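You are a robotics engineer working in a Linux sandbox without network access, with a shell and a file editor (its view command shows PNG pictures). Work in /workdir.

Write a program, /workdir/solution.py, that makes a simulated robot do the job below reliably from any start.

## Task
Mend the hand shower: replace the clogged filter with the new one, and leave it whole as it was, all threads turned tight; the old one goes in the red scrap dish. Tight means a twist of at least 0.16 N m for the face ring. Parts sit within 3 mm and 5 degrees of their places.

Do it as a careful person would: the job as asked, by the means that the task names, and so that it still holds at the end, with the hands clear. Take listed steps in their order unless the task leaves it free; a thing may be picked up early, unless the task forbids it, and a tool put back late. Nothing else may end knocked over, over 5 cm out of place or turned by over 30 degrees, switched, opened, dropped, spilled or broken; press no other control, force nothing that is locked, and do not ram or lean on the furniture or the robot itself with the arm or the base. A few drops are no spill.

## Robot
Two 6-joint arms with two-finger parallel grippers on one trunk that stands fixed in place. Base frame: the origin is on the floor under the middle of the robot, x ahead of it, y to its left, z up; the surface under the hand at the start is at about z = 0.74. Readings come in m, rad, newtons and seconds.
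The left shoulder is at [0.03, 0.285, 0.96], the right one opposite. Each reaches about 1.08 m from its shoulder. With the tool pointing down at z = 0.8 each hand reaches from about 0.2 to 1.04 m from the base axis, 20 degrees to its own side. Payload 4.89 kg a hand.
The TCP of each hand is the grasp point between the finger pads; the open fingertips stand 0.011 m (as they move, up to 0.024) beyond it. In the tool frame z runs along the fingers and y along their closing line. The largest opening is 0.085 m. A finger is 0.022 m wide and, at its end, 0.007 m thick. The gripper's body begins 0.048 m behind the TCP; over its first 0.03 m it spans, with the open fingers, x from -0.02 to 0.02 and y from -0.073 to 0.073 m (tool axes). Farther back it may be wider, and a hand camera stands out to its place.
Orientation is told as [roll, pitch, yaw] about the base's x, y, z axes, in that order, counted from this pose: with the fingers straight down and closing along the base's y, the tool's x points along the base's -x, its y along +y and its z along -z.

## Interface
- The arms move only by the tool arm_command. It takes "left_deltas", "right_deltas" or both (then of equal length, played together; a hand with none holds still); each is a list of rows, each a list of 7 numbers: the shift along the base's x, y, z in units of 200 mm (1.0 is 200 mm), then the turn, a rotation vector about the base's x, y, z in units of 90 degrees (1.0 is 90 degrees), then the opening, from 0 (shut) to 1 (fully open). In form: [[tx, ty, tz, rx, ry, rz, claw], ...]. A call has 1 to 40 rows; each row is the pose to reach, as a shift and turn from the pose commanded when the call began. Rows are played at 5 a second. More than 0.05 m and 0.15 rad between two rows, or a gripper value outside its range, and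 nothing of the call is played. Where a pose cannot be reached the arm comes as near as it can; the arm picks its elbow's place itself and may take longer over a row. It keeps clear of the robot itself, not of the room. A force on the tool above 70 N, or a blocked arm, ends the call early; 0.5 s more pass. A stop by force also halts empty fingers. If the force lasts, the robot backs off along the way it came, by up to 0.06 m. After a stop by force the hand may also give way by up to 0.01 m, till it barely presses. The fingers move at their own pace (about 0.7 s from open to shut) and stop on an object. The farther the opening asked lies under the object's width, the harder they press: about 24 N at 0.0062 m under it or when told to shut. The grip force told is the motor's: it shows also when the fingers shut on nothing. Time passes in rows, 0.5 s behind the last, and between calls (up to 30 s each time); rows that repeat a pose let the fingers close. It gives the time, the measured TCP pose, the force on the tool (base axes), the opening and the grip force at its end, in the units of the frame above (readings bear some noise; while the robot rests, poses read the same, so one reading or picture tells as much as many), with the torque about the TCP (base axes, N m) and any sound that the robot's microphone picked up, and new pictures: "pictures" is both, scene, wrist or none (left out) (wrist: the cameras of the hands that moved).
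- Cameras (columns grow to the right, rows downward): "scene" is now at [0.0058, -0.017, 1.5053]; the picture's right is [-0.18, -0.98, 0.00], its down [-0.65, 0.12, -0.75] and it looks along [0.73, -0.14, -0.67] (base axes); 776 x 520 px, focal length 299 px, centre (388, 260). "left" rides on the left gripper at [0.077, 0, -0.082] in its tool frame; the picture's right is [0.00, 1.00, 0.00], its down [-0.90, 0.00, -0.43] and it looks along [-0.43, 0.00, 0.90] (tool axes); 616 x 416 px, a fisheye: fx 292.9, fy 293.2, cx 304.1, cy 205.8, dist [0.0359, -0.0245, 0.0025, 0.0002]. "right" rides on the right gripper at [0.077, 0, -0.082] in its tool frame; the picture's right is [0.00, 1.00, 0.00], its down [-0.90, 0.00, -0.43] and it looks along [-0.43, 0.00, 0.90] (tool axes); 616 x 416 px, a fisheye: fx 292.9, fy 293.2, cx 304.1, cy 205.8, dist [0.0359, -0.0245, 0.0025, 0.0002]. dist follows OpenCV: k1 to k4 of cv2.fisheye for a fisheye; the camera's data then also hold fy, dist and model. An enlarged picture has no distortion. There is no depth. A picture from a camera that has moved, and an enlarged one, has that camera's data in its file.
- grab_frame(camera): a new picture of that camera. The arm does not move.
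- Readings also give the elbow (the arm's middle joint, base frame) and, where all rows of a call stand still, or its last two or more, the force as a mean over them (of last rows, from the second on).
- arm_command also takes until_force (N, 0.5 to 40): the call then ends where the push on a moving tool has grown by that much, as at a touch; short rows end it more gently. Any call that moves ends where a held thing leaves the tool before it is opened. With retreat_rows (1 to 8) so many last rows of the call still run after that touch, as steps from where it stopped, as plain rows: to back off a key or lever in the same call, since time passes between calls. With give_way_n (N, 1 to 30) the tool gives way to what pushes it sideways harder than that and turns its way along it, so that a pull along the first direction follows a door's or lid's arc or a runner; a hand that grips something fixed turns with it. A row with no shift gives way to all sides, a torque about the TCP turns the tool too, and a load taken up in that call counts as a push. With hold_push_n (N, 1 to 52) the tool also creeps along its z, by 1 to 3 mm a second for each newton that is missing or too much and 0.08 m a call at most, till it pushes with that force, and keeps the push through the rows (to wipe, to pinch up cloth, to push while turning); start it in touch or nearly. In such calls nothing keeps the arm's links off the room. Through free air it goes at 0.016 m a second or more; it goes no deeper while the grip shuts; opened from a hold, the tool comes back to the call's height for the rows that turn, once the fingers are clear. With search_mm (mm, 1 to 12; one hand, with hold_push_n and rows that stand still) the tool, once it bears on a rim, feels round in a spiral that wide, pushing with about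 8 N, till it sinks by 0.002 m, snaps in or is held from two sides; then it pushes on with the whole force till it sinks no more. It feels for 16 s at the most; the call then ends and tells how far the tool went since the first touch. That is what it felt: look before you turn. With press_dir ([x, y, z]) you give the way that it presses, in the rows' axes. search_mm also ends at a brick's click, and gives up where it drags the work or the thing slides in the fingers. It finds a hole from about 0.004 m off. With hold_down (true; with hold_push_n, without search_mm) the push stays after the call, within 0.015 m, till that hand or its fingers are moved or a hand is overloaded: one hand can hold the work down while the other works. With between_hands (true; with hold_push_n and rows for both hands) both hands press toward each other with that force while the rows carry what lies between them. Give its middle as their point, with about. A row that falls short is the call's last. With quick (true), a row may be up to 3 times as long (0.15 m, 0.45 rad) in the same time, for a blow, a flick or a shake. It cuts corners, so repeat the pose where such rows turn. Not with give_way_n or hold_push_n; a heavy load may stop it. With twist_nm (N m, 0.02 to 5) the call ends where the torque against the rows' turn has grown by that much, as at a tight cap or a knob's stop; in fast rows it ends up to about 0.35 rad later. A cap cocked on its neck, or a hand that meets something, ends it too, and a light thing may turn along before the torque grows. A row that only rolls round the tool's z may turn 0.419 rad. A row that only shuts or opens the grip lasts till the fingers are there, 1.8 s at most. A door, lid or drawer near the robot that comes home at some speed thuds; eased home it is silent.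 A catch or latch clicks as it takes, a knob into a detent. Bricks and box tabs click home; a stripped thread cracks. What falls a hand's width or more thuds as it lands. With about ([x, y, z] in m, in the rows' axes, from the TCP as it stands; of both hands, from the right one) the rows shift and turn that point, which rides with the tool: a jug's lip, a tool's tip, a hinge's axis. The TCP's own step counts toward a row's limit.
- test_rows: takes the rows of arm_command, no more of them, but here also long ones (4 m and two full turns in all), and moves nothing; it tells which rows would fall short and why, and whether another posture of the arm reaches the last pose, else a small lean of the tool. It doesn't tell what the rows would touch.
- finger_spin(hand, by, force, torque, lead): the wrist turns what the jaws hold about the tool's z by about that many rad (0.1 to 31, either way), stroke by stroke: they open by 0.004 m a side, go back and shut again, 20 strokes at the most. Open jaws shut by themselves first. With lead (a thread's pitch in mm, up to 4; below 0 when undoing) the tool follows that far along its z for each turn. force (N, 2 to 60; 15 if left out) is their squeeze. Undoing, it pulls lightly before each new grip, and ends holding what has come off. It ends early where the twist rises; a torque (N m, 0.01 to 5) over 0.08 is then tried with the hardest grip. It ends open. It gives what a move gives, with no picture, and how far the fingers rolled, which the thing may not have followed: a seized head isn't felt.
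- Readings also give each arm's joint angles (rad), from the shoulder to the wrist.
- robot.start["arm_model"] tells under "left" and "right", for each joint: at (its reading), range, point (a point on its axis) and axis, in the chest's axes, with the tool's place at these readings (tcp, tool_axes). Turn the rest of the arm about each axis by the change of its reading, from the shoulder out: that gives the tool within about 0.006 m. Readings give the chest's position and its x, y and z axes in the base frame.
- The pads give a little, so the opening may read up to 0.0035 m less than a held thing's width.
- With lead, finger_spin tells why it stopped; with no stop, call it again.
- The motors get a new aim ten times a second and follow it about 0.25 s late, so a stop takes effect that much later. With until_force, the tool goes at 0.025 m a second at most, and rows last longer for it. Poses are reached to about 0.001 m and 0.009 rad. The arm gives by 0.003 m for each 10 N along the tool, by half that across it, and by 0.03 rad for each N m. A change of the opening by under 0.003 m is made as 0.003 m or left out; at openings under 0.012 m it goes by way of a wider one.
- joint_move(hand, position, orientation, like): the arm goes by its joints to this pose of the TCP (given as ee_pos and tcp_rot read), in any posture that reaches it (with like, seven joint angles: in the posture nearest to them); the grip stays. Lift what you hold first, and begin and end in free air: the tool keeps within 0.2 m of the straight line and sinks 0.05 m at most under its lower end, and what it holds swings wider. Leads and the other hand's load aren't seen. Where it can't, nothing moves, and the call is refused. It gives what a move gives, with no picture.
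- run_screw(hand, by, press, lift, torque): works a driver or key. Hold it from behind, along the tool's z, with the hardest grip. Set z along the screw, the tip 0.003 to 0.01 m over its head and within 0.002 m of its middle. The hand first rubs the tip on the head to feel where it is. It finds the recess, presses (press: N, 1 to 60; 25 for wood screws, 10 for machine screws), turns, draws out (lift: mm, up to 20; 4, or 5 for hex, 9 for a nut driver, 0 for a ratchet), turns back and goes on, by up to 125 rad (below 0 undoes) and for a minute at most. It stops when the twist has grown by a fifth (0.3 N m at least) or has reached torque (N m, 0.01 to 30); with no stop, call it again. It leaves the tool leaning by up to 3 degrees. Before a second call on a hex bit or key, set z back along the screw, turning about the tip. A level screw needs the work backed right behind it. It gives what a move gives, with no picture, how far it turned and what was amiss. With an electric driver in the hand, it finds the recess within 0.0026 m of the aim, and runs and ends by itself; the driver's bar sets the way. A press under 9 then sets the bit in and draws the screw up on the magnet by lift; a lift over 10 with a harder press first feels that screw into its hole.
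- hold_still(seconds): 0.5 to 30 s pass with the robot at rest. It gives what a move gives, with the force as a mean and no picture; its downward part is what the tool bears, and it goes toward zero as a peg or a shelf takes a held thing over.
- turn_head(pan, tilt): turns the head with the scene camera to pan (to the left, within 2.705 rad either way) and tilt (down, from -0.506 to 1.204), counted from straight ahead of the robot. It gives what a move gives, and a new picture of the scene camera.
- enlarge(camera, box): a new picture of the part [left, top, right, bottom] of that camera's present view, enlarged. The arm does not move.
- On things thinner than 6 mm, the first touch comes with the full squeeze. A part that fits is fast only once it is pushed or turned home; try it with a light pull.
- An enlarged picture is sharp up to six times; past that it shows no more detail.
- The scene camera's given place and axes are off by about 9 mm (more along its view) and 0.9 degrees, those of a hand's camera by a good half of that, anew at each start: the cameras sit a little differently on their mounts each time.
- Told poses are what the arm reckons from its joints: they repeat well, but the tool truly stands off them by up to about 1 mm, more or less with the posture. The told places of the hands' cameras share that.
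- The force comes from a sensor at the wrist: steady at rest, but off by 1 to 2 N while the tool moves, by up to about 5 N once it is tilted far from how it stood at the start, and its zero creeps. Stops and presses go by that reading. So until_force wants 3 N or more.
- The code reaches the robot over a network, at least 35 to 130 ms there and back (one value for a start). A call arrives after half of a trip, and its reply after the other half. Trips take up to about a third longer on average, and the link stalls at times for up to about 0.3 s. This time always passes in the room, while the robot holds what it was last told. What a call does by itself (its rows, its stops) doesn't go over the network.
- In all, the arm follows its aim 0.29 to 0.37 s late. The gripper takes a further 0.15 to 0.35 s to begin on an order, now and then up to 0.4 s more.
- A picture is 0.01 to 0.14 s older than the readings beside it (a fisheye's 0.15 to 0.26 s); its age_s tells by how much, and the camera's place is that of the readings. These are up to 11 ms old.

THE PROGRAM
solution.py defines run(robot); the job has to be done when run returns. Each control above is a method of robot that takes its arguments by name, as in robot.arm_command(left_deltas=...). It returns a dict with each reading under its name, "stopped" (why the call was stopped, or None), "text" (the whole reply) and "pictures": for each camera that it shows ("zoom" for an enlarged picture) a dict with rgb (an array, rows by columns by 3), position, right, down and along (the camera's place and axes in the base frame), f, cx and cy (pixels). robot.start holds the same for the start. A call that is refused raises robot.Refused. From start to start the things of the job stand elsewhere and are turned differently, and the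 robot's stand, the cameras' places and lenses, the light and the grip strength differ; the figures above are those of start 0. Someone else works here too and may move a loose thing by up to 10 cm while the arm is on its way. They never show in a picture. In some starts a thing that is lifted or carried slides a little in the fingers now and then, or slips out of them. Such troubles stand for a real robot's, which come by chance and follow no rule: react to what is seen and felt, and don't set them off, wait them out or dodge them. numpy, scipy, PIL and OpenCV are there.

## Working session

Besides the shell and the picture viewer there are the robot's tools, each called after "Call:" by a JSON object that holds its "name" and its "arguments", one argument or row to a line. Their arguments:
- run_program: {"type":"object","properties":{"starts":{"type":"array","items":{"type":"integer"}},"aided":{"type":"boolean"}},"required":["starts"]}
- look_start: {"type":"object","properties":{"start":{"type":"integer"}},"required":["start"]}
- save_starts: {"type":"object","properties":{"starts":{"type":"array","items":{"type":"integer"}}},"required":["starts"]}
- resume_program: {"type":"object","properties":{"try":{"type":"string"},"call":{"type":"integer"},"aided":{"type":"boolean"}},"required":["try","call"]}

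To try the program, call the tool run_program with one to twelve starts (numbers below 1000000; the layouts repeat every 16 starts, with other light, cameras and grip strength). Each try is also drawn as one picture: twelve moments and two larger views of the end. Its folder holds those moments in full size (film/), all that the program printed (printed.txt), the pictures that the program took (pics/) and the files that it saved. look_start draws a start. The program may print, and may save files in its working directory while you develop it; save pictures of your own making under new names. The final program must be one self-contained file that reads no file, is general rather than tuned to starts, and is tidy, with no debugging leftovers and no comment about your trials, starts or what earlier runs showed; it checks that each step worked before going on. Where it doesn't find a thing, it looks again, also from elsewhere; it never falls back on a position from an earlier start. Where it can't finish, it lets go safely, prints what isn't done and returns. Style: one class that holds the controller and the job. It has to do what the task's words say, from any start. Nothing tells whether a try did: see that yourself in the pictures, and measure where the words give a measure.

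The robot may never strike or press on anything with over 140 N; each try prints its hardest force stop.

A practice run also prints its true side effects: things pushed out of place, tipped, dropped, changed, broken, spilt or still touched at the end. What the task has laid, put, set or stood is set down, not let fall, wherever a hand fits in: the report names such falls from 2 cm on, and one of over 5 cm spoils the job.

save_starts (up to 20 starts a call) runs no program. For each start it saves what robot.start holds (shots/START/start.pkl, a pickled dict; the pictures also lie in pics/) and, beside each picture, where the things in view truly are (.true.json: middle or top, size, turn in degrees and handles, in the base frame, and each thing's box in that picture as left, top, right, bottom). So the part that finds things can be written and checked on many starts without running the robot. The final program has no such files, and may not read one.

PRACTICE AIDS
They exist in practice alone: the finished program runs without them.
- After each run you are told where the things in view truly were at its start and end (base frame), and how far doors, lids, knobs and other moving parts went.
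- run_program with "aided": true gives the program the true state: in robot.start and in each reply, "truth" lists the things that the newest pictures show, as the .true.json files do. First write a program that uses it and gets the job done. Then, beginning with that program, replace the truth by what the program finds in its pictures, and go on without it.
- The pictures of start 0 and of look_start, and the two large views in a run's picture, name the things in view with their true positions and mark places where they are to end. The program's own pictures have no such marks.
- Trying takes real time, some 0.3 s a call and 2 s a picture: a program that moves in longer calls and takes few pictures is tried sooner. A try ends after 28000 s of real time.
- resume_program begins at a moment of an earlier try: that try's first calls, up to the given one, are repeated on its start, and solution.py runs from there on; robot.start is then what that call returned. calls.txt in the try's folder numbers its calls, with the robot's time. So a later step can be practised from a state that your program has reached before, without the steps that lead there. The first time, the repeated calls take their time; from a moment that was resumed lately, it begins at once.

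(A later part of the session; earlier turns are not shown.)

```bash
cd /workdir && sed -n 420,1000p dev/final.py
```

```text
    def release(self, hand, part):
        self.held[hand] = None
        self.move(hand, gap=part.width + 0.016)

    def touch_down(self, hand, drop):
        """Lowers the hand till it touches, which should be after drop. Returns how much earlier it was."""
        goal = self.pose(hand)[2] - drop
        touched = drop > 0.008 and self.move(hand, z=goal + 0.007, step=0.004, until_force=6)
        if not touched:
            self.move(hand, z=goal - 0.007, step=0.0015, until_force=4)
        return self.pose(hand)[2] - goal

    # Looking

    def look(self, camera, point=None, radius=None):
        """A new picture; with a point, an enlarged one of what lies within radius of it."""
        if point is None:
            view = self.robot.grab_frame(camera=camera)["pictures"][camera]
        else:
            first, point = self.first_views[camera], np.array(point[:3])
            if camera in PARKED:
                now, then = self.pose(camera), self.first_poses[camera]
                point = then[:3] + tool_axes(then) @ tool_axes(now).T @ (point - now[:3])
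            size = np.array(first["rgb"].shape[1::-1])
            half = np.clip(first["f"] * radius / np.linalg.norm(point - first["position"]), 40, size[1] / 2 - 2)
            middle = np.clip(project(first, point), half, size - half)
            box = np.r_[middle - half, middle + half].astype(int).tolist()
            view = self.robot.enlarge(camera=camera, box=box)["pictures"]["zoom"]
        view = dict(view, log=np.log(view["rgb"].astype(np.float32) + 8))
        return remounted(view, self.mount_errors.get(camera, np.zeros(6)))

    def calibrate(self, hand):
        """Finds how a hand's camera really sits, from the spray plate's nozzles seen from several poses."""
        face, sightings = level_face(self.head, PLATE.fitted), []
        self.rise(hand)
        for dx, dy, up, yaw in ((0, 0, 0.11, 0.0), (0, 0, 0.05, 0.0), (-0.04, 0.03, 0.06, -0.8),
                                (0.04, 0.03, 0.08, -2.3), (0, 0, 0.05, -2.3), (0, 0, 0.05, SIDEWAYS)):
            self.move(hand, face[:3] + [dx, dy, up], pitch=0.0, yaw=yaw, gap=FULL_GAP, rest=3)
            view = self.look(hand, face, 0.05)
            found = find_nozzles(view, face, 0.025)
            if found is None:
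                raise InterruptedError("the spray plate is not where it was")
            sightings.append((view, found[0] @ camera_axes(view), found[1]))

        def terms(unknowns):
            error, plate = unknowns[:6], unknowns[6:]
            views = [remounted(view, error) for view, _, _ in sightings]
            misses = [nozzle_misses(plate, view["position"], rays @ camera_axes(view).T, places)
                      for view, (_, rays, places) in zip(views, sightings)]
            return np.r_[np.concatenate(misses) / 0.0003, error[:3] / 0.005, error[3:] / 0.01,
                         (plate[2] - PLATE.fitted) / 0.0001]

        fit = least_squares(terms, np.r_[np.zeros(6), face], x_scale=0.001)
        if fit.fun.std() > 1.5:
            raise InterruptedError("the shower moved while it was looked at")
        self.mount_errors[hand], self.head = fit.x[:6], fit.x[6:8]

    def search(self, near):
        """Yields pictures of the table, each with the middle of its patch: from the head, then from the hands."""
        patches = sorted(PATCHES, key=lambda patch: apart(patch, near))
        for second_look in (False, True):
            self.park("left")
            if second_look or not self.held["right"]:
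                self.clear_right_hand()
            self.first_views["scene"] = self.robot.turn_head(pan=-0.1, tilt=0.75)["pictures"]["scene"]
            for patch in patches:
                yield self.look("scene", [*patch, TABLE + 0.03], 0.2), patch
        for patch in patches:
            hand = "left" if patch[1] > 0 else "right"
            self.park("right" if hand == "left" else "left")
            self.rise(hand)
            self.move(hand, [patch[0] - 0.04, patch[1], TABLE + 0.21, 0.0, 0.0, 0.0], gap=FULL_GAP, rest=3)
            view = self.look(hand, [*patch, TABLE + 0.03], 0.2)
            self.park(hand)
            yield view, patch

    def leads(self, known, finder):
        """Yields places at which a thing may be: the known one, then those that the finder sees in a search."""
        if known is not None:
            yield known
        for view, patch in self.search(PATCHES[0] if known is None else known):
            found = finder(view, patch)
            if found is not None:
                yield found

    # The shower

    def locate_shower(self):
        """Brings the right hand over the shower, in line with its handle."""
        def head_near(view, place, half=0.16):
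            return find_part(view, self.top, [level_face(place, self.top.fitted)], half, FLAT)

        self.park("left")
        for lead in self.leads(self.head, head_near):
            head, heading = lead[:2], self.heading
            for _ in range(4):
                self.rise("right")
                over = head + 0.05 * direction(heading)
                self.move("right", [*over, TABLE + 0.145, 0.0, 0.0, heading], gap=FULL_GAP, rest=2)
                for view, half in ((self.look("right", [*over, TABLE + 0.03], 0.13), 0.05), (None, 0.14)):
                    view = view or self.look("right")
                    face = head_near(view, head, half)
                    seen = None if face is None else find_heading(view, face)
                    if seen is not None:
                        break
                if face is None:
                    break
                steady = seen is not None and apart(face, head) < 0.012 and abs(seen - heading) < 0.12
                head, heading = face[:2], wrapped(heading + 2.0) if seen is None else seen
                if steady:
                    self.head, self.heading = head, heading
                    return
        raise RuntimeError("the hand shower was not found")

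    def move_shower(self, head, heading):
        """Carries the shower by its handle till its head and heading are the given ones."""
        self.let_go_of_shower()
        self.locate_shower()
        if apart(self.head, head) < 0.015 and abs(self.heading - heading) < 0.1:
            return
        grip = np.r_[self.head + CARRY_REACH * direction(self.heading), TABLE + 0.002 + fingertip(HANDLE.width)]
        self.move("right", grip[:2], z=grip[2] + 0.045, yaw=self.heading, gap=0.055, rest=1)
        touched = self.move("right", grip, step=0.008, rest=1, until_force=8)
        view, across = self.look("right"), direction(self.heading + np.pi / 2)
        shifts = np.linspace(-0.012, 0.012, 13)
        if touched or max(shows_handle(view, self.head + shift * across, self.heading) for shift in shifts) < 1:
            raise InterruptedError("the handle is not between the fingers")
        self.close_on("right", HANDLE)
        self.held["right"] = HANDLE
        self.home = self.home or (self.head, self.heading)
        try:
            self.move("right", z=grip[2] + 0.031, step=0.01)
            self.move("right", head + CARRY_REACH * direction(heading), yaw=heading, step=0.025, rest=1)
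            self.move("right", z=grip[2] + 0.008, step=0.005)
            self.move("right", z=grip[2] - 0.004, step=0.002, until_force=5)
        finally:
            self.heading = self.aim["right"][5]
            self.head = self.aim["right"][:2] - CARRY_REACH * direction(self.heading)
        self.let_go_of_shower()
        self.locate_shower()
        if apart(self.head, head) > 0.02 or abs(self.heading - heading) > 0.15:
            raise InterruptedError("the shower is not where it was laid")

    def let_go_of_shower(self):
        if self.held["right"] == HANDLE:
            self.held["right"] = self.hold = None
            self.move("right", gap=0.052)

    def clear_right_hand(self):
        self.let_go_of_shower()
        self.park("right")

    def hold_shower(self, hold):
        """Has the right hand hold the shower at the bench, leaning away from the head."""
        if self.hold == hold:
            return
        if self.hold is None:
            self.move_shower(BENCH, SIDEWAYS)
            if "right" not in self.mount_errors:
                self.calibrate("right")
                self.locate_shower()
        self.let_go_of_shower()
        reach, pitch = hold
        height = TABLE + 0.002 + fingertip(HANDLE.width) * np.cos(pitch) + 0.011 * np.sin(pitch)
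        grip = np.r_[self.head + reach * direction(self.heading), height]
        self.move("right", z=max(self.aim["right"][2], height + 0.03))
        self.move("right", [*grip[:2], height + 0.03, 0.0, pitch, self.heading], gap=0.05)
        if self.move("right", grip, step=0.008, until_force=8):
            raise InterruptedError("the fingers met something beside the handle")
        self.close_on("right", HANDLE)
        self.held["right"], self.hold = HANDLE, hold
        try:
            if "left" not in self.mount_errors:
                self.calibrate("left")
            self.measure_head()
        except InterruptedError:
            self.let_go_of_shower()
            raise

    def see_on_head(self, part, heights):
        """Looks at the head with the left hand. Returns the picture and the part's face there, or None."""
        if apart(self.aim["left"], self.head) > 0.02:
            self.rise("left")
            self.move("left", self.head, pitch=0.0, yaw=SIDEWAYS)
        self.move("left", [*self.head, TABLE + 0.098, 0.0, 0.0, SIDEWAYS], step=0.015, rest=2)
        view = self.look("left", [*self.head, part.fitted], 0.045)
        return view, find_part(view, part, [level_face(self.head, height) for height in heights], 0.012, least=0.45)

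    def measure_head(self):
        """Checks that the head lies level and shows what it should, and notes where its axis is."""
        view, face = self.see_on_head(self.top, [self.top.fitted])
        if face is None or abs(face[2] - self.top.fitted) > 0.0025 or np.hypot(*face[3:]) > 0.05:
            raise InterruptedError(f"the {self.top.name} does not show level in its place")
        self.head = at_height(view, face, self.top.fitted)[:2]

    # Loose parts

    def obstacles(self, part):
        """Place, radius and top of what else is known to lie on the table."""
        things = [(place, other.width / 2 + 0.003, place[2]) for other, place in self.places.items() if other != part]
        things += [(self.head + reach * direction(self.heading), 0.015, HANDLE.fitted) for reach in np.arange(0.04, 0.18, 0.02)]
        things += [(self.head, 0.03, self.top.fitted)]
        return things + ([] if self.dish is None else [(self.dish, 0.095, TABLE + 0.025)])

    def free_spot(self, part):
        spots = [WAITING[part]] + [(x, y) for y in (0.1, 0.19, 0.28, 0.37) for x in (0.01, -0.09)]
        others = [place for other, place in self.places.items() if other != part] + self.taken_spots
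        for spot in BENCH + np.array(spots):
            if all(apart(spot, other) > 0.075 for other in others):
                return spot
        raise RuntimeError(f"there is no room to set down the {part.name}")

    def grasp_turn(self, hand, part):
        """The yaw and pitch with which the hand reaches a part and its fingers keep clear of other things."""
        place = self.places[part]
        yaw, pitch = outward(hand, place)
        if apart(place, self.head) < 0.02 and self.hold:
            return SIDEWAYS, 0.0
        if pitch < -0.1:
            return yaw, pitch
        if hand == "left" and apart(place, ARM_BASES[hand]) < 0.8:
            yaw = SIDEWAYS

        def crowding(turn):
            fingers = [place[:2] + side * (part.width / 2 + 0.02) * direction(yaw + turn + np.pi / 2) for side in (-1, 1)]
            return sum(max(0.0, radius + 0.02 - apart(finger, other))
                       for finger in fingers for other, radius, _ in self.obstacles(part))

        turns = sorted((0.0, 0.8, -0.8, 1.4, -1.4), key=crowding)
        return yaw + turns[self.blocked % len(turns)], pitch

    def spot(self, hand, part):
        """The face of a part as the hand's camera sees it near its last place, or None."""
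        place = self.places[part]
        view = close = self.look(hand, place, 0.065)
        heights = [TABLE + part.height, TABLE + part.height + 0.005]
        face = find_part(close, part, [level_face(place, height) for height in [place[2], *heights]], 0.035)
        if face is None and apart(place, self.head) < 0.05:
            perched = [level_face(self.head, part.fitted + up) for up in np.arange(0.0, 0.032, 0.004)]
            face = find_part(close, part, perched, 0.02, least=0.53)
        if face is None:
            view = self.look(hand)
            face = find_part(view, part, [level_face(place, height) for height in heights], 0.14)
        if face is not None and np.hypot(*face[3:]) < 0.05:
            for height in [*heights, part.fitted]:
                if abs(face[2] - height) < 0.0025:
                    return level_face(at_height(view, face, height), height)
        return face

    def approach(self, hand, part):
        """Hovers over a part, ready to grasp it, following it if it has moved. Returns its face."""
        def part_near(view, patch):
            return find_part(view, part, [level_face(patch, TABLE + part.height + 0.002)], 0.16, FLAT)

        for lead in self.leads(self.places.get(part), part_near):
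            self.places[part] = lead[:3]
            for _ in range(4):
                place = self.places[part]
                if hand == "left" and place[1] < self.head[1] - 0.03 and apart(place, self.head) > 0.04:
                    self.clear_right_hand()
                yaw, pitch = self.grasp_turn(hand, part)
                self.rise(hand)
                self.move(hand, [*place[:2], TRAVEL, 0.0, pitch, yaw], gap=part.width + 0.02, rest=2)
                face = self.spot(hand, part)
                if face is None:
                    break
                self.places[part] = face[:3]
                if apart(face, place) < 0.012:
                    return face
        raise RuntimeError(f"the {part.name} was not found")

    def pick(self, hand, part):
        """Takes a part by its rim, unless the hand has it already."""
        if self.held[hand] == part:
            return
        face = self.approach(hand, part)
        pose = self.aim[hand]
        tips = face[:3] + [0.0, 0.0, 0.011 * abs(np.sin(pose[4])) - part.depth]
        grip = tips - tool_axes(pose)[:, 2] * fingertip(part.width)
        self.move(hand, grip[:2], z=grip[2] + 0.025, step=0.015)
        if self.move(hand, grip, step=0.005, rest=2, until_force=6):
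            self.blocked += 1
            raise InterruptedError(f"the fingers met something beside the {part.name}")
        view = self.look(hand, face, 0.042)
        seen = find_part(view, part, [face], 0.006, least=0.45)
        if seen is None:
            raise InterruptedError(f"the {part.name} is not between the fingers")
        face = np.r_[at_height(view, seen, face[2]), face[3:]]
        self.move(hand, self.aim[hand][:2] + face[:2] - tips[:2])
        self.settle(hand)
        self.close_on(hand, part)
        self.note_held(hand, part, face)

    def note_held(self, hand, part, face):
        pose = self.pose(hand)
        self.held[hand] = part
        self.in_tool[hand] = (face[:3] - pose[:3]) @ tool_axes(pose), face_axes(face)[:, 2] @ tool_axes(pose)

    def held_face(self, hand):
        pose, (middle, normal) = self.pose(hand), self.in_tool[hand]
        return face_from(pose[:3] + tool_axes(pose) @ middle, tool_axes(pose) @ normal)

    def held_bottom(self, hand):
        """The height of the lowest point of the held part."""
        part, face = self.held[hand], self.held_face(hand)
        return lowered(face, part.height)[2] - part.width / 2 * np.sin(np.hypot(*face[3:]))

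    def measure_held(self, hand):
        """Looks at how the held part sits in the fingers now. Tells whether it could be seen."""
        part, face = self.held[hand], self.held_face(hand)
        view, hinge = self.look(hand, face, 0.042), tool_axes(self.pose(hand))[:2, 1]
        for leans in ([0.0], np.arange(-0.35, 0.36, 0.07)):
            guesses = [face + [0.0, 0.0, dz, *(lean * hinge)]
                       for lean in leans for dz in (0.0, -0.0025, 0.0025, -0.005, 0.005, -0.0075)]
            seen = find_part(view, part, guesses, 0.012, least=0.55, edges=HELD_FILTER_EDGES if part in (OLD, NEW) else None)
            if seen is not None:
                self.note_held(hand, part, seen)
                return True
        return False

    def carry(self, hand, goal, **turn):
        """Carries the held part to over a place, just high enough to clear what lies on the way."""
        part = self.held[hand]
        way = np.linspace(self.pose(hand)[:2], goal, 30)
        tops = [top for place, radius, top in self.obstacles(part)
                if np.linalg.norm(way - place[:2], axis=1).min() < radius + part.width / 2 + 0.015]
        clear = max([TABLE + 0.012] + tops) + 0.011
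        for _ in range(2):
            lift = clear - self.held_bottom(hand)
            if lift > 0.002:
                self.move(hand, z=self.aim[hand][2] + lift, step=0.005, rest=2)
                if self.push(hand) < -4:
                    self.move(hand, z=self.aim[hand][2] - lift, step=0.005)
                    self.release(hand, part)
                    self.let_go_of_shower()
                    raise InterruptedError(f"the {part.name} did not come free")
                self.measure_held(hand)
        self.move(hand, goal, z=self.aim[hand][2] + min(lift, 0.0), step=0.025, rest=2, **turn)

    def line_up(self, hand, axis):
        """Brings the held part upright over a place. Tells whether it was seen to be so."""
        for _ in range(3):
            seen = self.measure_held(hand)
            face, pose = self.held_face(hand), self.aim[hand].copy()
            lean = face[3:] if np.hypot(*face[3:]) > 0.017 else np.zeros(2)
            upright = Rotation.from_rotvec([*-lean, 0.0])
            angles = (upright * Rotation.from_euler("xyz", pose[3:])).as_euler("xyz")
            pose[3:] += wrapped(angles - pose[3:])
            middle = lowered(face, self.held[hand].height / 2)[:3] - self.pose(hand)[:3]
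            pose[:2] = axis - upright.apply(middle)[:2]
            self.move(hand, pose, step=0.01, turn=0.05, rest=1)
            self.settle(hand)
            if not lean.any():
                break
        return seen

    def set_aside(self, part):
        """Sets the part in the left hand down on a free spot."""
        spot = self.free_spot(part)
        self.carry("left", spot, yaw=SIDEWAYS)
        self.line_up("left", spot)
        if self.touch_down("left", self.held_bottom("left") - TABLE) > 0.009:
            self.taken_spots.append(spot)
            self.move("left", z=self.aim["left"][2] + 0.015)
            raise InterruptedError("something lies on the spot")
        self.places[part] = np.r_[self.held_face("left")[:2], TABLE + part.height]
        self.release("left", part)
        self.rise("left")

    # The ring's thread

    def ring_height(self):
        """The height of the top of the ring on the head."""
        _, face = self.see_on_head(RING, RING_TIGHT + np.arange(0.0, 0.016, 0.0025))
        if face is None:
            raise InterruptedError("the face ring does not show on the head")
        return face[2]

    def grip_ring(self, top, yaw):
        """Takes a new grip on the ring, whose top is at the given height. Returns the hand's height."""
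        height = max(top, RING_TIGHT) - RING.depth + fingertip(RING.width)
        self.move("left", gap=RING.width + 0.013)
        self.move("left", self.head, yaw=yaw)
        if self.move("left", z=height, step=0.005, rest=1, until_force=8):
            raise InterruptedError("the fingers met something beside the face ring")
        self.settle("left")
        self.close_on("left", RING)
        return height

    def unscrew_ring(self):
        """Turns the ring off its thread and ends holding it."""
        self.hold_shower(FAR_HOLD)
        top = self.ring_height()
        for _ in range(14):
            height = self.grip_ring(top, STROKE[0])
            lead = THREAD_LEAD * (STROKE[1] - STROKE[0])
            self.move("left", z=height + lead + 0.0005, yaw=STROKE[1], rest=2)
            top = min(top + lead, RING.fitted + 0.0005)
            if top > RING.fitted - 0.0003:
                self.move("left", z=height + lead + 0.003, rest=2)
                if self.push("left") > -2:
                    self.note_held("left", RING, level_face(self.head, top + 0.003))
                    self.places[RING] = np.r_[self.head, RING.fitted]
                    return
                self.move("left", z=height + lead)
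        raise RuntimeError("the face ring does not come off its thread")

    def tighten_ring(self):
        """Turns the ring down its thread and against its stop."""
        self.hold_shower(FAR_HOLD)
        top = self.ring_height()
        for _ in range(11):
            height = self.grip_ring(top, STROKE[1])
            lead = THREAD_LEAD * (STROKE[1] - STROKE[0])
            stiff = self.move("left", z=height - lead - 0.001, yaw=STROKE[0], turn=0.1, twist_nm=0.12)
            top -= THREAD_LEAD * (STROKE[1] - self.aim["left"][5])
            if stiff:
                break
        twist = 0.0
        if stiff and top < RING_TIGHT + 0.0025:
            for _ in range(80):
                if self.aim["left"][5] < STROKE[0] - 0.2:
                    self.grip_ring(top, SIDEWAYS)
                self.move("left", yaw=self.aim["left"][5] - (0.04 if twist < 0.17 else 0.018), rest=2)
                twist = self.twist("left")
                if twist > FINAL_TWIST:
                    break
        self.release("left", RING)
        self.move("left", z=TABLE + 0.098)
        if twist > FINAL_TWIST and self.ring_height() < RING_TIGHT + 0.0015:
            self.measure_head()
            return
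        self.unscrew_ring()
        self.attempt(self.put_on, RING)
        raise InterruptedError("the face ring did not run down its thread")

    # The job

    def take_off(self, part, uncovered, hold):
        """Lifts a part off the head and sets it aside."""
        if part not in self.places or apart(self.places[part], self.head) < 0.02:
            self.hold_shower(hold)
            self.places.setdefault(part, np.r_[self.head, part.fitted])
        self.pick("left", part)
        self.top = uncovered
        self.set_aside(part)

    def put_on(self, part):
        """Seats a part on the head."""
        self.hold_shower(NEAR_HOLD if part == NEW else FAR_HOLD)
        self.pick("left", part)
        if abs(self.aim["left"][4]) > 0.1 or not self.hold:
            self.set_aside(part)
            self.hold_shower(NEAR_HOLD if part == NEW else FAR_HOLD)
            self.pick("left", part)
        self.carry("left", self.head, yaw=SIDEWAYS)
        if not self.line_up("left", self.head):
            self.set_aside(part)
            raise InterruptedError(f"the {part.name} can't be seen in the fingers")
        short = self.touch_down("left", self.held_face("left")[2] - part.fitted)
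        if short > (0.0245 if part == NEW else 0.0025):
            self.move("left", z=self.aim["left"][2] + 0.012, step=0.005, rest=1)
            raise InterruptedError(f"the {part.name} caught on its way down")
        if part == NEW:
            self.move("left", z=self.aim["left"][2] - short - 0.008, step=0.001, until_force=15)
        self.places[part] = np.r_[self.head, part.fitted]
        self.release("left", part)
        _, face = self.see_on_head(part, part.fitted + np.arange(0.0, 0.012, 0.003))
        if face is None or face[2] > part.fitted + 0.002 or np.hypot(*face[3:]) > 0.05:
            raise InterruptedError(f"the {part.name} does not sit home")
        del self.places[part]
        if part != RING:
            self.top = part

    def find_scrap_dish(self):
        self.dish = next(self.leads(None, lambda view, patch: find_dish(view, patch, 0.16)), None)
        if self.dish is None:
            raise RuntimeError("the scrap dish was not found")

    def lay_shower_back(self):
        self.park("left")
        self.move_shower(*self.home or (self.head, self.heading))

    def scrap_old_filter(self):
        if not self.held["right"]:
            self.find_scrap_dish()
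            self.pick("right", OLD)
        if apart(self.aim["right"], self.dish) > 0.2:
            self.carry("right", [min(self.aim["right"][0], self.dish[0] - 0.15), self.dish[1]], yaw=0.0)
        for _ in range(4):
            yaw, pitch = outward("right", self.dish - [0.04, 0.0])
            spot = self.dish - 0.012 * direction(yaw)
            self.carry("right", spot, yaw=yaw, pitch=pitch)
            dish = find_dish(self.look("right"), self.dish, 0.12)
            if dish is None:
                break
            moved, self.dish = apart(dish, self.dish), dish
            if moved < 0.012:
                break
        self.measure_held("right")
        if self.touch_down("right", self.held_bottom("right") - TABLE - 0.003) > 0.01:
            self.move("right", z=self.aim["right"][2] + 0.015)
            raise InterruptedError("the clogged filter met the dish's rim")
        self.places[OLD] = self.held_face("right")[:3]
        self.release("right", OLD)
        self.move("right", z=TRAVEL + 0.03, rest=2)
        face, dish = self.spot("right", OLD), find_dish(self.look("right"), self.dish, 0.12)
        if face is None or dish is None or apart(face, dish) > 0.05:
            raise InterruptedError("the clogged filter is not in the dish")

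    def attempt(self, step, *arguments):
        for _ in range(ATTEMPTS):
            try:
                step(*arguments)
                self.blocked = 0
                return
            except InterruptedError as trouble:
                print(f"Trying again: {trouble}.")
            for hand in PARKED:
                if not self.held[hand] and self.opening[hand] == 0.0:
                    self.move(hand, gap=self.gap(hand) + 0.016)
        raise RuntimeError("it failed again and again")

    def withdraw(self):
        """Sets down whatever is still held and takes both hands away."""
        for hand in PARKED:
            try:
                if self.held[hand] and not (hand == "right" and self.hold):
                    self.move(hand, z=TABLE + 0.02, step=0.002, until_force=5)
            except InterruptedError:
                pass
            self.held[hand] = None
            self.move(hand, gap=max(self.opening[hand], self.gap(hand) + 0.02))
            self.park(hand)

    def mend(self):
        steps = [
            ("find the scrap dish", self.find_scrap_dish),
            ("unscrew the face ring", self.unscrew_ring),
            ("take off the face ring", self.take_off, RING, PLATE, FAR_HOLD),
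            ("take off the spray plate", self.take_off, PLATE, OLD, FAR_HOLD),
            ("take out the clogged filter", self.take_off, OLD, CUP, NEAR_HOLD),
            ("check the empty cup", self.measure_head),
            ("put in the new filter", self.put_on, NEW),
            ("put the spray plate back", self.put_on, PLATE),
            ("put the face ring back", self.put_on, RING),
            ("tighten the face ring", self.tighten_ring),
            ("lay the shower back", self.lay_shower_back),
            ("put the clogged filter in the scrap dish", self.scrap_old_filter),
        ]
        try:
            while steps:
                self.attempt(*steps[0][1:])
                steps.pop(0)
            print("Done: the new filter is in, the ring is tight and the clogged filter is in the scrap dish.")
        except (RuntimeError, self.robot.Refused) as trouble:
            print(f"Stopped, as {trouble}. Not done: {', '.join(step[0] for step in steps)}.")
        finally:
            self.withdraw()


def run(robot):
    ShowerMender(robot).mend()
```

```bash
cd /workdir && cat dev/wrap.py dev/build.sh dev/ed.py dev/mont.py; ls runs | tail -30
```

```text
# ---- development wrapper
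import functools, traceback, time
np.set_printoptions(precision=4, suppress=True, linewidth=200)
_LOG = open('log.txt', 'w'); _D = [0]; _N = [0]; _M = [None]
def _log(*a): _LOG.write('%d %s%s\n' % (_N[0], ' ' * _D[0], ' '.join(map(str, a)))); _LOG.flush()
def _fmt(x):
    if isinstance(x, Part): return x.name
    if isinstance(x, dict): return 'view'
    if isinstance(x, (tuple, list)): return '(' + ','.join(_fmt(y) for y in x[:3]) + ')'
    if isinstance(x, (float, np.floating)): return '%.4f' % x
    return getattr(x, '__name__', str(x))
def _trace(name, f, skip):
    @functools.wraps(f)
    def g(*a, **k):
        _log('>', name, *[_fmt(x) for x in a[skip:]]); _D[0] += 1
        try: r = f(*a, **k)
        except Exception as e:
            _D[0] -= 1; _log('<!', name, repr(e)); raise
        _D[0] -= 1
        if r is not None: _log('<', name, _fmt(r))
        if name == 'calibrate': _log('mount', a[0].mount_errors, a[0].head)
        if name == 'measure_held': _log('in_tool', a[0].in_tool[a[1]][0] * 1000, a[0].in_tool[a[1]][1])
        return r
    return g
for _n in 'locate_shower move_shower hold_shower calibrate measure_head approach pick measure_held carry line_up set_aside ring_height unscrew_ring tighten_ring take_off put_on find_loose_things lay_shower_back scrap_old_filter withdraw touch_down'.split():
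    if hasattr(ShowerMender, _n): setattr(ShowerMender, _n, _trace(_n, getattr(ShowerMender, _n), 1))
def _result(name, f):
    def g(*a, **k):
        r = f(*a, **k); _log('=', name, _fmt(a[1]) if name == 'find_part' else '', r); return r
    return g
for _n in ('find_part', 'find_heading', 'find_dish'): globals()[_n] = _result(_n, globals()[_n])
class _Proxy:
    def __init__(s, r): s.r = r; s.start = r.start; s.Refused = r.Refused
    def __getattr__(s, n):
        def f(**k):
            _N[0] += 1; o = getattr(s.r, n)(**k)
            if n == 'arm_command':
                h = 'left' if 'left_deltas' in k else 'right'
                _log('.', h[0], o['t'], np.round(np.array(o[h + '_ee_pos']) * 1000, 1).tolist(), o[h + '_tcp_rot'], 'F', o[h + '_contact_force'], 'Tz', o[h + '_wrist_torque'][2], 'g', o[h + '_finger_gap'], (o['stopped'] or '')[:70],
                     *[l[:120] for l in o['text'].split('\n') if l.strip() and not l.startswith(('left_', 'right_', 'chest', 'head', 't:', 'left joints', 'right joints', 'stopped'))])
            else: _log('pic', n, k.get('camera'))
            return o
        return f
def run(robot):
    try: ShowerMender(_Proxy(robot)).mend()
    except Exception: print(traceback.format_exc()[-900:])
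#!/bin/bash
cd /workdir
if [ "$1" = pure ]; then cp dev/final.py solution.py; else cat dev/final.py dev/wrap.py $2 > solution.py; fi
python -c "import ast;ast.parse(open('solution.py').read())" && wc -l solution.py
def edit(pairs, path='/workdir/dev/final.py'):
    s=open(path).read()
    for a,b in pairs:
        assert s.count(a)==1,(s.count(a),a)
        s=s.replace(a,b)
    open(path,'w').write(s)
def between(a,b,new,path='/workdir/dev/final.py'):
    s=open(path).read(); assert s.count(a)==1,(s.count(a),a); i=s.index(a); j=s.index(b,i+1)
    open(path,'w').write(s[:i]+new+s[j:])
import cv2,sys,numpy as np,os
def mont(files,out,cols=3,h=500):
    ims=[]
    for f in files:
        im=cv2.imread(f) if isinstance(f,str) else f
        im=cv2.resize(im,(int(im.shape[1]*h/im.shape[0]),h),interpolation=cv2.INTER_AREA if im.shape[0]>h else cv2.INTER_CUBIC)
        if isinstance(f,str): cv2.putText(im,'/'.join(f.split('/')[-3:]).replace('pics/',''),(3,12),0,0.42,(0,255,255),1)
        ims.append(im)
    w=max(i.shape[1] for i in ims)
    ims=[np.pad(i,((0,0),(0,w-i.shape[1]),(0,0))) for i in ims]
    while len(ims)%cols: ims.append(np.zeros_like(ims[0]))
    cv2.imwrite(out,np.vstack([np.hstack(ims[i:i+cols]) for i in range(0,len(ims),cols)]))
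if __name__=='__main__':
    mont(sys.argv[4:],sys.argv[1],int(sys.argv[2]),int(sys.argv[3]))
004_start12
005_start12
006_start12
007_start12
008_start12
009_start12
010_start12
011_start12
012_start12
013_start12
014_start12
015_start1
016_start0
016_start2
016_start3
016_start4
016_start5
016_start6
017_start10
017_start11
017_start12
017_start13
017_start14
017_start15
017_start16
017_start17
017_start18
017_start7
017_start8
017_start9
```

```bash
cd /workdir && sed -i 's/find_loose_things/find_scrap_dish/' dev/wrap.py && dev/build.sh dev
```

```text
1031 solution.py
```

Call:
{"name": "run_program", "arguments": {
  "starts": [0,1,2,3]
}}

```text
start 0: the program ran to its end; ended at 616 s after 368 calls; force stops 0; side effects: none; picture: runs/018_start0/film.png
truly, at the start (base frame, m): hand shower middle [0.795, -0.127, 0.758], turned -48.0 degrees; new filter middle [0.878, 0.06, 0.765], turned 132.0 degrees; spray plate middle [0.746, -0.074, 0.784], turned -48.0 degrees; face ring middle [0.746, -0.074, 0.775], turned -48.0 degrees; red scrap dish top [0.881, -0.427, 0.744], turned -81.0 degrees; spares tray middle [0.842, 0.127, 0.745], turned -89.0 degrees; red scrap dish middle [0.881, -0.427, 0.752], turned -81.0 degrees
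truly, at the end (base frame, m): hand shower middle [0.793, -0.122, 0.758], turned -48.0 degrees; new filter middle [0.745, -0.068, 0.768], turned 105.0 degrees; spray plate middle [0.745, -0.068, 0.784], turned -41.0 degrees; face ring middle [0.745, -0.069, 0.775], turned -29.0 degrees; clogged filter middle [0.859, -0.422, 0.764], turned -117.0 degrees; red scrap dish top [0.881, -0.427, 0.744], turned -81.0 degrees; blue pyjama top middle [0.843, 0.479, 0.776], its own corners (two of the hem, then the upper outer ends) [[0.764, 0.475, 0.745], [0.836, 0.483, 0.745], [0.892, 0.381, 0.745], [0.788, 0.556, 0.745]], the middle of its top edge [0.927, 0.456, 0.749], 20% lying open; wash tub middle [0.84, 0.47, 0.785], turned -90.0 degrees
Trying again: the left hand was stopped in row 7 (left hand): the held thing left the tool; the commanded pose is now the measured one.
Trying again: the clogged filter slipped out of the fingers.
Done: the new filter is in, the ring is tight and the clogged filter is in the scrap dish.

start 1: the program ran to its end; ended at 629 s after 364 calls; force stops 0; side effects: none; picture: runs/018_start1/film.png
truly, at the start (base frame, m): hand shower middle [0.9, -0.205, 0.758], turned -101.0 degrees; new filter middle [0.867, 0.064, 0.765], turned 23.0 degrees; spray plate middle [0.914, -0.135, 0.784], turned -101.0 degrees; face ring middle [0.914, -0.135, 0.775], turned -101.0 degrees; red scrap dish top [0.923, -0.407, 0.744], turned -84.0 degrees; spares tray middle [0.855, 0.095, 0.745], turned -90.0 degrees; wash tub middle [0.84, 0.47, 0.785], turned -90.0 degrees; blue pyjama top middle [0.843, 0.479, 0.776], its own corners (two of the hem, then the upper outer ends) [[0.764, 0.475, 0.745], [0.836, 0.483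, 0.745], [0.892, 0.381, 0.745], [0.788, 0.556, 0.745]], the middle of its top edge [0.927, 0.456, 0.749], 20% lying open
truly, at the end (base frame, m): hand shower middle [0.903, -0.199, 0.758], turned -101.0 degrees; new filter middle [0.917, -0.129, 0.768], turned -54.0 degrees; spray plate middle [0.917, -0.129, 0.784], turned -102.0 degrees; face ring middle [0.917, -0.129, 0.775], turned -81.0 degrees; clogged filter middle [0.911, -0.407, 0.764], turned -131.0 degrees; red scrap dish top [0.923, -0.407, 0.744], turned -84.0 degrees; blue pyjama top middle [0.843, 0.479, 0.776], its own corners (two of the hem, then the upper outer ends) [[0.764, 0.475, 0.745], [0.836, 0.483, 0.745], [0.892, 0.381, 0.745], [0.788, 0.556, 0.745]], the middle of its top edge [0.927, 0.456, 0.749], 20% lying open; wash tub middle [0.84, 0.47, 0.785], turned -90.0 degrees
Trying again: the face ring caught on its way down.
Done: the new filter is in, the ring is tight and the clogged filter is in the scrap dish.

start 2: the program ran to its end; ended at 740 s after 435 calls; force stops 0; side effects: none; picture: runs/018_start2/film.png
truly, at the start (base frame, m): hand shower middle [0.839, -0.174, 0.758], turned -117.0 degrees; new filter middle [0.828, 0.116, 0.765], turned -18.0 degrees; spray plate middle [0.871, -0.11, 0.784], turned -117.0 degrees; face ring middle [0.871, -0.11, 0.775], turned -117.0 degrees; red scrap dish top [0.907, -0.404, 0.744], turned -84.0 degrees; red scrap dish middle [0.907, -0.404, 0.752], turned -84.0 degrees; spares tray middle [0.862, 0.088, 0.745], turned -86.0 degrees
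truly, at the end (base frame, m): hand shower middle [0.842, -0.176, 0.758], turned -116.0 degrees; new filter middle [0.873, -0.111, 0.768], turned -112.0 degrees; spray plate middle [0.873, -0.112, 0.784], turned -115.0 degrees; face ring middle [0.873, -0.112, 0.775], turned -99.0 degrees; clogged filter middle [0.718, -0.511, 0.76], turned -125.0 degrees; red scrap dish top [0.907, -0.404, 0.744], turned -84.0 degrees; blue pyjama top middle [0.843, 0.479, 0.776], its own corners (two of the hem, then the upper outer ends) [[0.764, 0.475, 0.745], [0.836, 0.483, 0.745], [0.892, 0.381, 0.745], [0.788, 0.556, 0.745]], the middle of its top edge [0.927, 0.456, 0.749], 20% lying open; wash tub middle [0.84, 0.47, 0.785], turned -90.0 degrees
Trying again: the clogged filter slipped out of the fingers.
Trying again: the clogged filter slipped out of the fingers.
Trying again: the right hand was stopped in row 7 (right hand): the held thing left the tool; the commanded pose is now the measured one.
Trying again: the clogged filter slipped out of the fingers.
Trying again: the clogged filter slipped out of the fingers.
Trying again: the clogged filter is not between the fingers.
Stopped, as it failed again and again. Not done: put the clogged filter in the scrap dish.

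start 3: the program ran to its end; ended at 489 s after 304 calls; force stops 0; side effects: none; picture: runs/018_start3/film.png
truly, at the start (base frame, m): hand shower middle [0.754, -0.085, 0.758], turned -102.0 degrees; new filter middle [0.814, 0.128, 0.765], turned -104.0 degrees; spray plate middle [0.769, -0.015, 0.784], turned -102.0 degrees; face ring middle [0.769, -0.015, 0.775], turned -102.0 degrees; red scrap dish top [0.882, -0.355, 0.744], turned -107.0 degrees; red scrap dish middle [0.882, -0.355, 0.752], turned -107.0 degrees; spares tray middle [0.849, 0.193, 0.745], turned -88.0 degrees
truly, at the end (base frame, m): hand shower middle [0.629, -0.116, 0.758], turned -90.0 degrees; new filter middle [0.628, -0.043, 0.768], turned -141.0 degrees; spray plate middle [0.629, -0.043, 0.784], turned -89.0 degrees; face ring middle [0.629, -0.044, 0.782], turned -77.0 degrees; clogged filter middle [0.535, -0.006, 0.76], turned -90.0 degrees; red scrap dish top [0.882, -0.355, 0.744], turned -107.0 degrees; spares tray middle [0.849, 0.193, 0.745], turned -88.0 degrees
Trying again: the new filter slipped out of the fingers.
Trying again: the face ring caught on its way down.
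Trying again: the face ring caught on its way down.
Trying again: the face ring caught on its way down.
Trying again: the face ring caught on its way down.
Trying again: the face ring caught on its way down.
Trying again: the face ring caught on its way down.
Stopped, as it failed again and again. Not done: put the face ring back, tighten the face ring, lay the shower back, put the clogged filter in the scrap dish.
```

```bash
cd /workdir && grep -n "put_on face ring" runs/018_start3/log.txt | head -2; awk '/put_on face ring/{f=1} f' runs/018_start3/log.txt | cut -c1-220 | head -120
```

```text
387:231 > put_on face ring
426:249 > put_on face ring
231 > put_on face ring
231  > hold_shower (0.1250,0.8000)
231  > pick left face ring
231   > approach left face ring
232    . l 389.6 [629.3, -44.3, 859.6] [0.0, 0.0, -1.574] F [0.7, 0.2, -1.0] Tz -0.04 g 0.062 
233    . l 392.2 [545.4, 124.9, 859.9] [0.0, 0.0, -1.574] F [2.2, -0.6, -0.6] Tz -0.01 g 0.0793 
234    pic enlarge left
234    = find_part face ring [0.5448 0.1252 0.7572 0.0029 0.0023]
234   < approach [0.5448 0.1251 0.757  0.     0.    ]
235   . l 394.1 [544.4, 124.9, 787.0] [-0.002, 0.0, -1.574] F [1.2, 0.5, 0.0] Tz -0.01 g 0.0793 
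236   . l 396.6 [544.5, 124.9, 761.8] [0.0, 0.0, -1.574] F [0.4, 0.5, -0.6] Tz 0.0 g 0.0793 
237   pic enlarge left
237   = find_part face ring [0.5448 0.1251 0.7569 0.0035 0.0031]
238   . l 397.7 [544.5, 124.8, 761.8] [0.0, 0.0, -1.574] F [0.3, 0.6, -0.7] Tz -0.01 g 0.0793 
239   . l 399.1 [545.7, 125.7, 761.9] [0.0, 0.0, -1.574] F [0.7, 0.2, -0.4] Tz -0.01 g 0.0793 
240   . l 401.2 [545.7, 125.7, 762.1] [0.0, 0.0, -1.571] F [0.2, 0.2, -0.7] Tz 0.0 g 0.0587 
240  > carry left [ 0.6292 -0.0441]
241   . l 404.9 [545.1, 125.7, 825.2] [0.0, 0.0, -1.571] F [1.0, -0.2, -0.5] Tz -0.02 g 0.0587 
241   > measure_held left
242    pic enlarge left
242    = find_part face ring [0.5457 0.1253 0.8206 0.0042 0.0019]
242   < measure_held True
242   in_tool [-0.4365  0.6368  4.6211] [-0.0042  0.0019 -1.    ]
243   . l 407.9 [629.6, -43.5, 825.7] [-0.001, 0.003, -1.571] F [0.5, 0.6, -0.5] Tz -0.02 g 0.0587 
243  > line_up left [ 0.6292 -0.0441]
243   > measure_held left
244    pic enlarge left
244    = find_part face ring [ 0.6303 -0.0444  0.8208  0.0067  0.0046]
244   < measure_held True
244   in_tool [-0.8824  0.6802  4.9424] [-0.0037  0.0036 -1.    ]
245   . l 409.2 [629.6, -43.5, 825.7] [-0.001, 0.003, -1.571] F [0.5, 0.5, -0.5] Tz -0.02 g 0.0587 
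246   . l 410.6 [628.7, -42.6, 825.5] [-0.001, 0.003, -1.571] F [1.1, 0.0, 0.1] Tz -0.02 g 0.0587 
246  < line_up True
246  > touch_down left 0.0301
247   . l 412.5 [627.9, -42.6, 802.6] [-0.001, 0.003, -1.571] F [1.3, 0.2, -0.4] Tz -0.01 g 0.0587 
248   . l 414.1 [628.3, -42.8, 800.3] [-0.001, 0.003, -1.571] F [0.2, -0.3, -0.6] Tz -0.03 g 0.0587 stopped in row 5 (left hand): the force on the tool changed by as much
248  < touch_down 0.0049
249  . l 415.6 [628.1, -42.7, 812.5] [-0.001, 0.003, -1.571] F [0.6, -0.5, -1.4] Tz -0.05 g 0.0587 
249 <! put_on InterruptedError('the face ring caught on its way down')
249 > put_on face ring
249  > hold_shower (0.1250,0.8000)
249  > pick left face ring
249  > carry left [ 0.6292 -0.0441]
250   . l 417.4 [628.2, -43.1, 825.5] [-0.001, 0.003, -1.571] F [0.8, 0.3, -0.6] Tz -0.03 g 0.0587 
250   > measure_held left
251    pic enlarge left
251    = find_part face ring [ 0.6289 -0.0434  0.8207 -0.007   0.0036]
251   < measure_held True
251   in_tool [-0.3452  0.7236  4.8295] [ 0.01    0.0026 -0.9999]
252   . l 418.9 [629.2, -44.0, 825.5] [-0.001, 0.003, -1.571] F [1.2, 0.1, -0.1] Tz -0.03 g 0.0587 
252  > line_up left [ 0.6292 -0.0441]
252   > measure_held left
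253    pic enlarge left
253    = find_part face ring [ 0.6299 -0.0446  0.8205 -0.0077  0.0045]
253   < measure_held True
253   in_tool [-0.6014  0.7427  4.9866] [ 0.0107  0.0035 -0.9999]
254   . l 420.3 [628.2, -42.9, 825.3] [-0.001, 0.003, -1.571] F [1.3, 0.7, -1.0] Tz -0.01 g 0.0587 
255   . l 421.6 [628.2, -43.0, 825.3] [-0.001, 0.003, -1.571] F [1.0, 0.8, -0.8] Tz -0.02 g 0.0587 
255  < line_up True
255  > touch_down left 0.0298
256   . l 423.6 [628.3, -43.7, 803.3] [-0.001, 0.003, -1.571] F [0.3, 0.6, 0.0] Tz -0.02 g 0.0587 
257   . l 425.2 [628.2, -43.4, 800.2] [0.002, 0.003, -1.571] F [0.3, 0.7, -0.5] Tz 0.0 g 0.0585 stopped in row 5 (left hand): the force on the tool changed by as much
257  < touch_down 0.0047
258  . l 426.8 [628.4, -43.6, 812.4] [0.0, -0.005, -1.571] F [0.5, 0.2, -0.9] Tz -0.02 g 0.0585 
258 <! put_on InterruptedError('the face ring caught on its way down')
258 > put_on face ring
258  > hold_shower (0.1250,0.8000)
258  > pick left face ring
258  > carry left [ 0.6292 -0.0441]
259   . l 428.5 [628.5, -43.4, 826.3] [0.0, -0.005, -1.571] F [0.3, 0.7, -1.0] Tz -0.03 g 0.0585 
259   > measure_held left
260    pic enlarge left
260    = find_part face ring [ 0.6294 -0.0432  0.8212 -0.0104  0.0053]
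260   < measure_held True
260   in_tool [0.2173 0.8907 5.0671] [ 0.0054  0.0053 -1.    ]
261   . l 430.1 [629.3, -44.6, 825.8] [0.0, -0.005, -1.571] F [1.0, 0.8, 0.1] Tz -0.03 g 0.0585 
261  > line_up left [ 0.6292 -0.0441]
261   > measure_held left
262    pic enlarge left
262    = find_part face ring [ 0.6302 -0.0443  0.8213 -0.0085  0.0059]
262   < measure_held True
262   in_tool [0.353  0.8866 4.4631] [ 0.0035  0.0059 -1.    ]
263   . l 431.4 [628.3, -44.5, 826.2] [0.0, -0.005, -1.571] F [1.5, 0.8, 0.1] Tz -0.03 g 0.0585 
264   . l 432.8 [628.2, -44.5, 825.1] [0.002, 0.004, -1.571] F [1.6, 0.2, -0.5] Tz 0.0 g 0.0585 
264  < line_up True
264  > touch_down left 0.0301
265   . l 434.7 [628.4, -44.5, 801.2] [0.002, 0.005, -1.571] F [0.6, 0.3, 0.0] Tz -0.01 g 0.0585 
266   . l 436.0 [628.6, -44.5, 800.7] [0.002, 0.004, -1.571] F [1.1, -0.1, 0.1] Tz 0.0 g 0.0585 stopped in row 3 (left hand): the force on the tool changed by as much
266  < touch_down 0.0057
267  . l 437.6 [628.7, -44.5, 813.1] [0.002, 0.005, -1.571] F [0.7, 0.7, -0.3] Tz -0.02 g 0.0585 
267 <! put_on InterruptedError('the face ring caught on its way down')
267 > put_on face ring
267  > hold_shower (0.1250,0.8000)
267  > pick left face ring
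267  > carry left [ 0.6292 -0.0441]
268   . l 439.3 [628.3, -44.4, 824.8] [0.002, 0.004, -1.571] F [0.0, -0.2, -0.7] Tz -0.02 g 0.0585 
268   > measure_held left
269    pic enlarge left
269    = find_part face ring [ 0.6292 -0.0443  0.82    0.0152  0.0034]
269   < measure_held True
269   in_tool [0.0663 0.9088 4.7757] [-0.0112  0.0054 -0.9999]
270   . l 440.9 [628.6, -43.4, 824.8] [0.002, 0.004, -1.571] F [0.3, 0.7, -0.5] Tz -0.02 g 0.0585 
270  > line_up left [ 0.6292 -0.0441]
270   > measure_held left
271    pic enlarge left
271    = find_part face ring [ 0.6297 -0.0434  0.8199  0.0141  0.0037]
271   < measure_held True
271   in_tool [-0.0112  1.0426  4.9453] [-0.0101  0.0057 -0.9999]
272   . l 442.2 [628.6, -43.4, 824.8] [0.002, 0.004, -1.571] F [0.0, 0.3, -0.6] Tz -0.02 g 0.0585 
273   . l 443.6 [627.6, -44.3, 824.6] [0.002, 0.004, -1.571] F [0.9, 0.3, -0.3] Tz -0.01 g 0.0585 
273  < line_up True
273  > touch_down left 0.0292
274   . l 445.5 [627.8, -44.3, 802.7] [0.0, -0.004, -1.571] F [0.3, 0.4, -0.2] Tz -0.01 g 0.0585 
275   . l 447.2 [627.7, -44.9, 798.6] [0.002, -0.004, -1.571] F [0.4, 0.1, -0.9] Tz -0.02 g 0.0585 stopped in row 5 (left hand): the force on the tool changed by as much
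275  < touch_down 0.0032
276  . l 448.8 [628.1, -44.6, 811.6] [0.0, -0.005, -1.571] F [0.7, -0.5, -0.2] Tz -0.03 g 0.0585 
276 <! put_on InterruptedError('the face ring caught on its way down')
276 > put_on face ring
276  > hold_shower (0.1250,0.8000)
276  > pick left face ring
```

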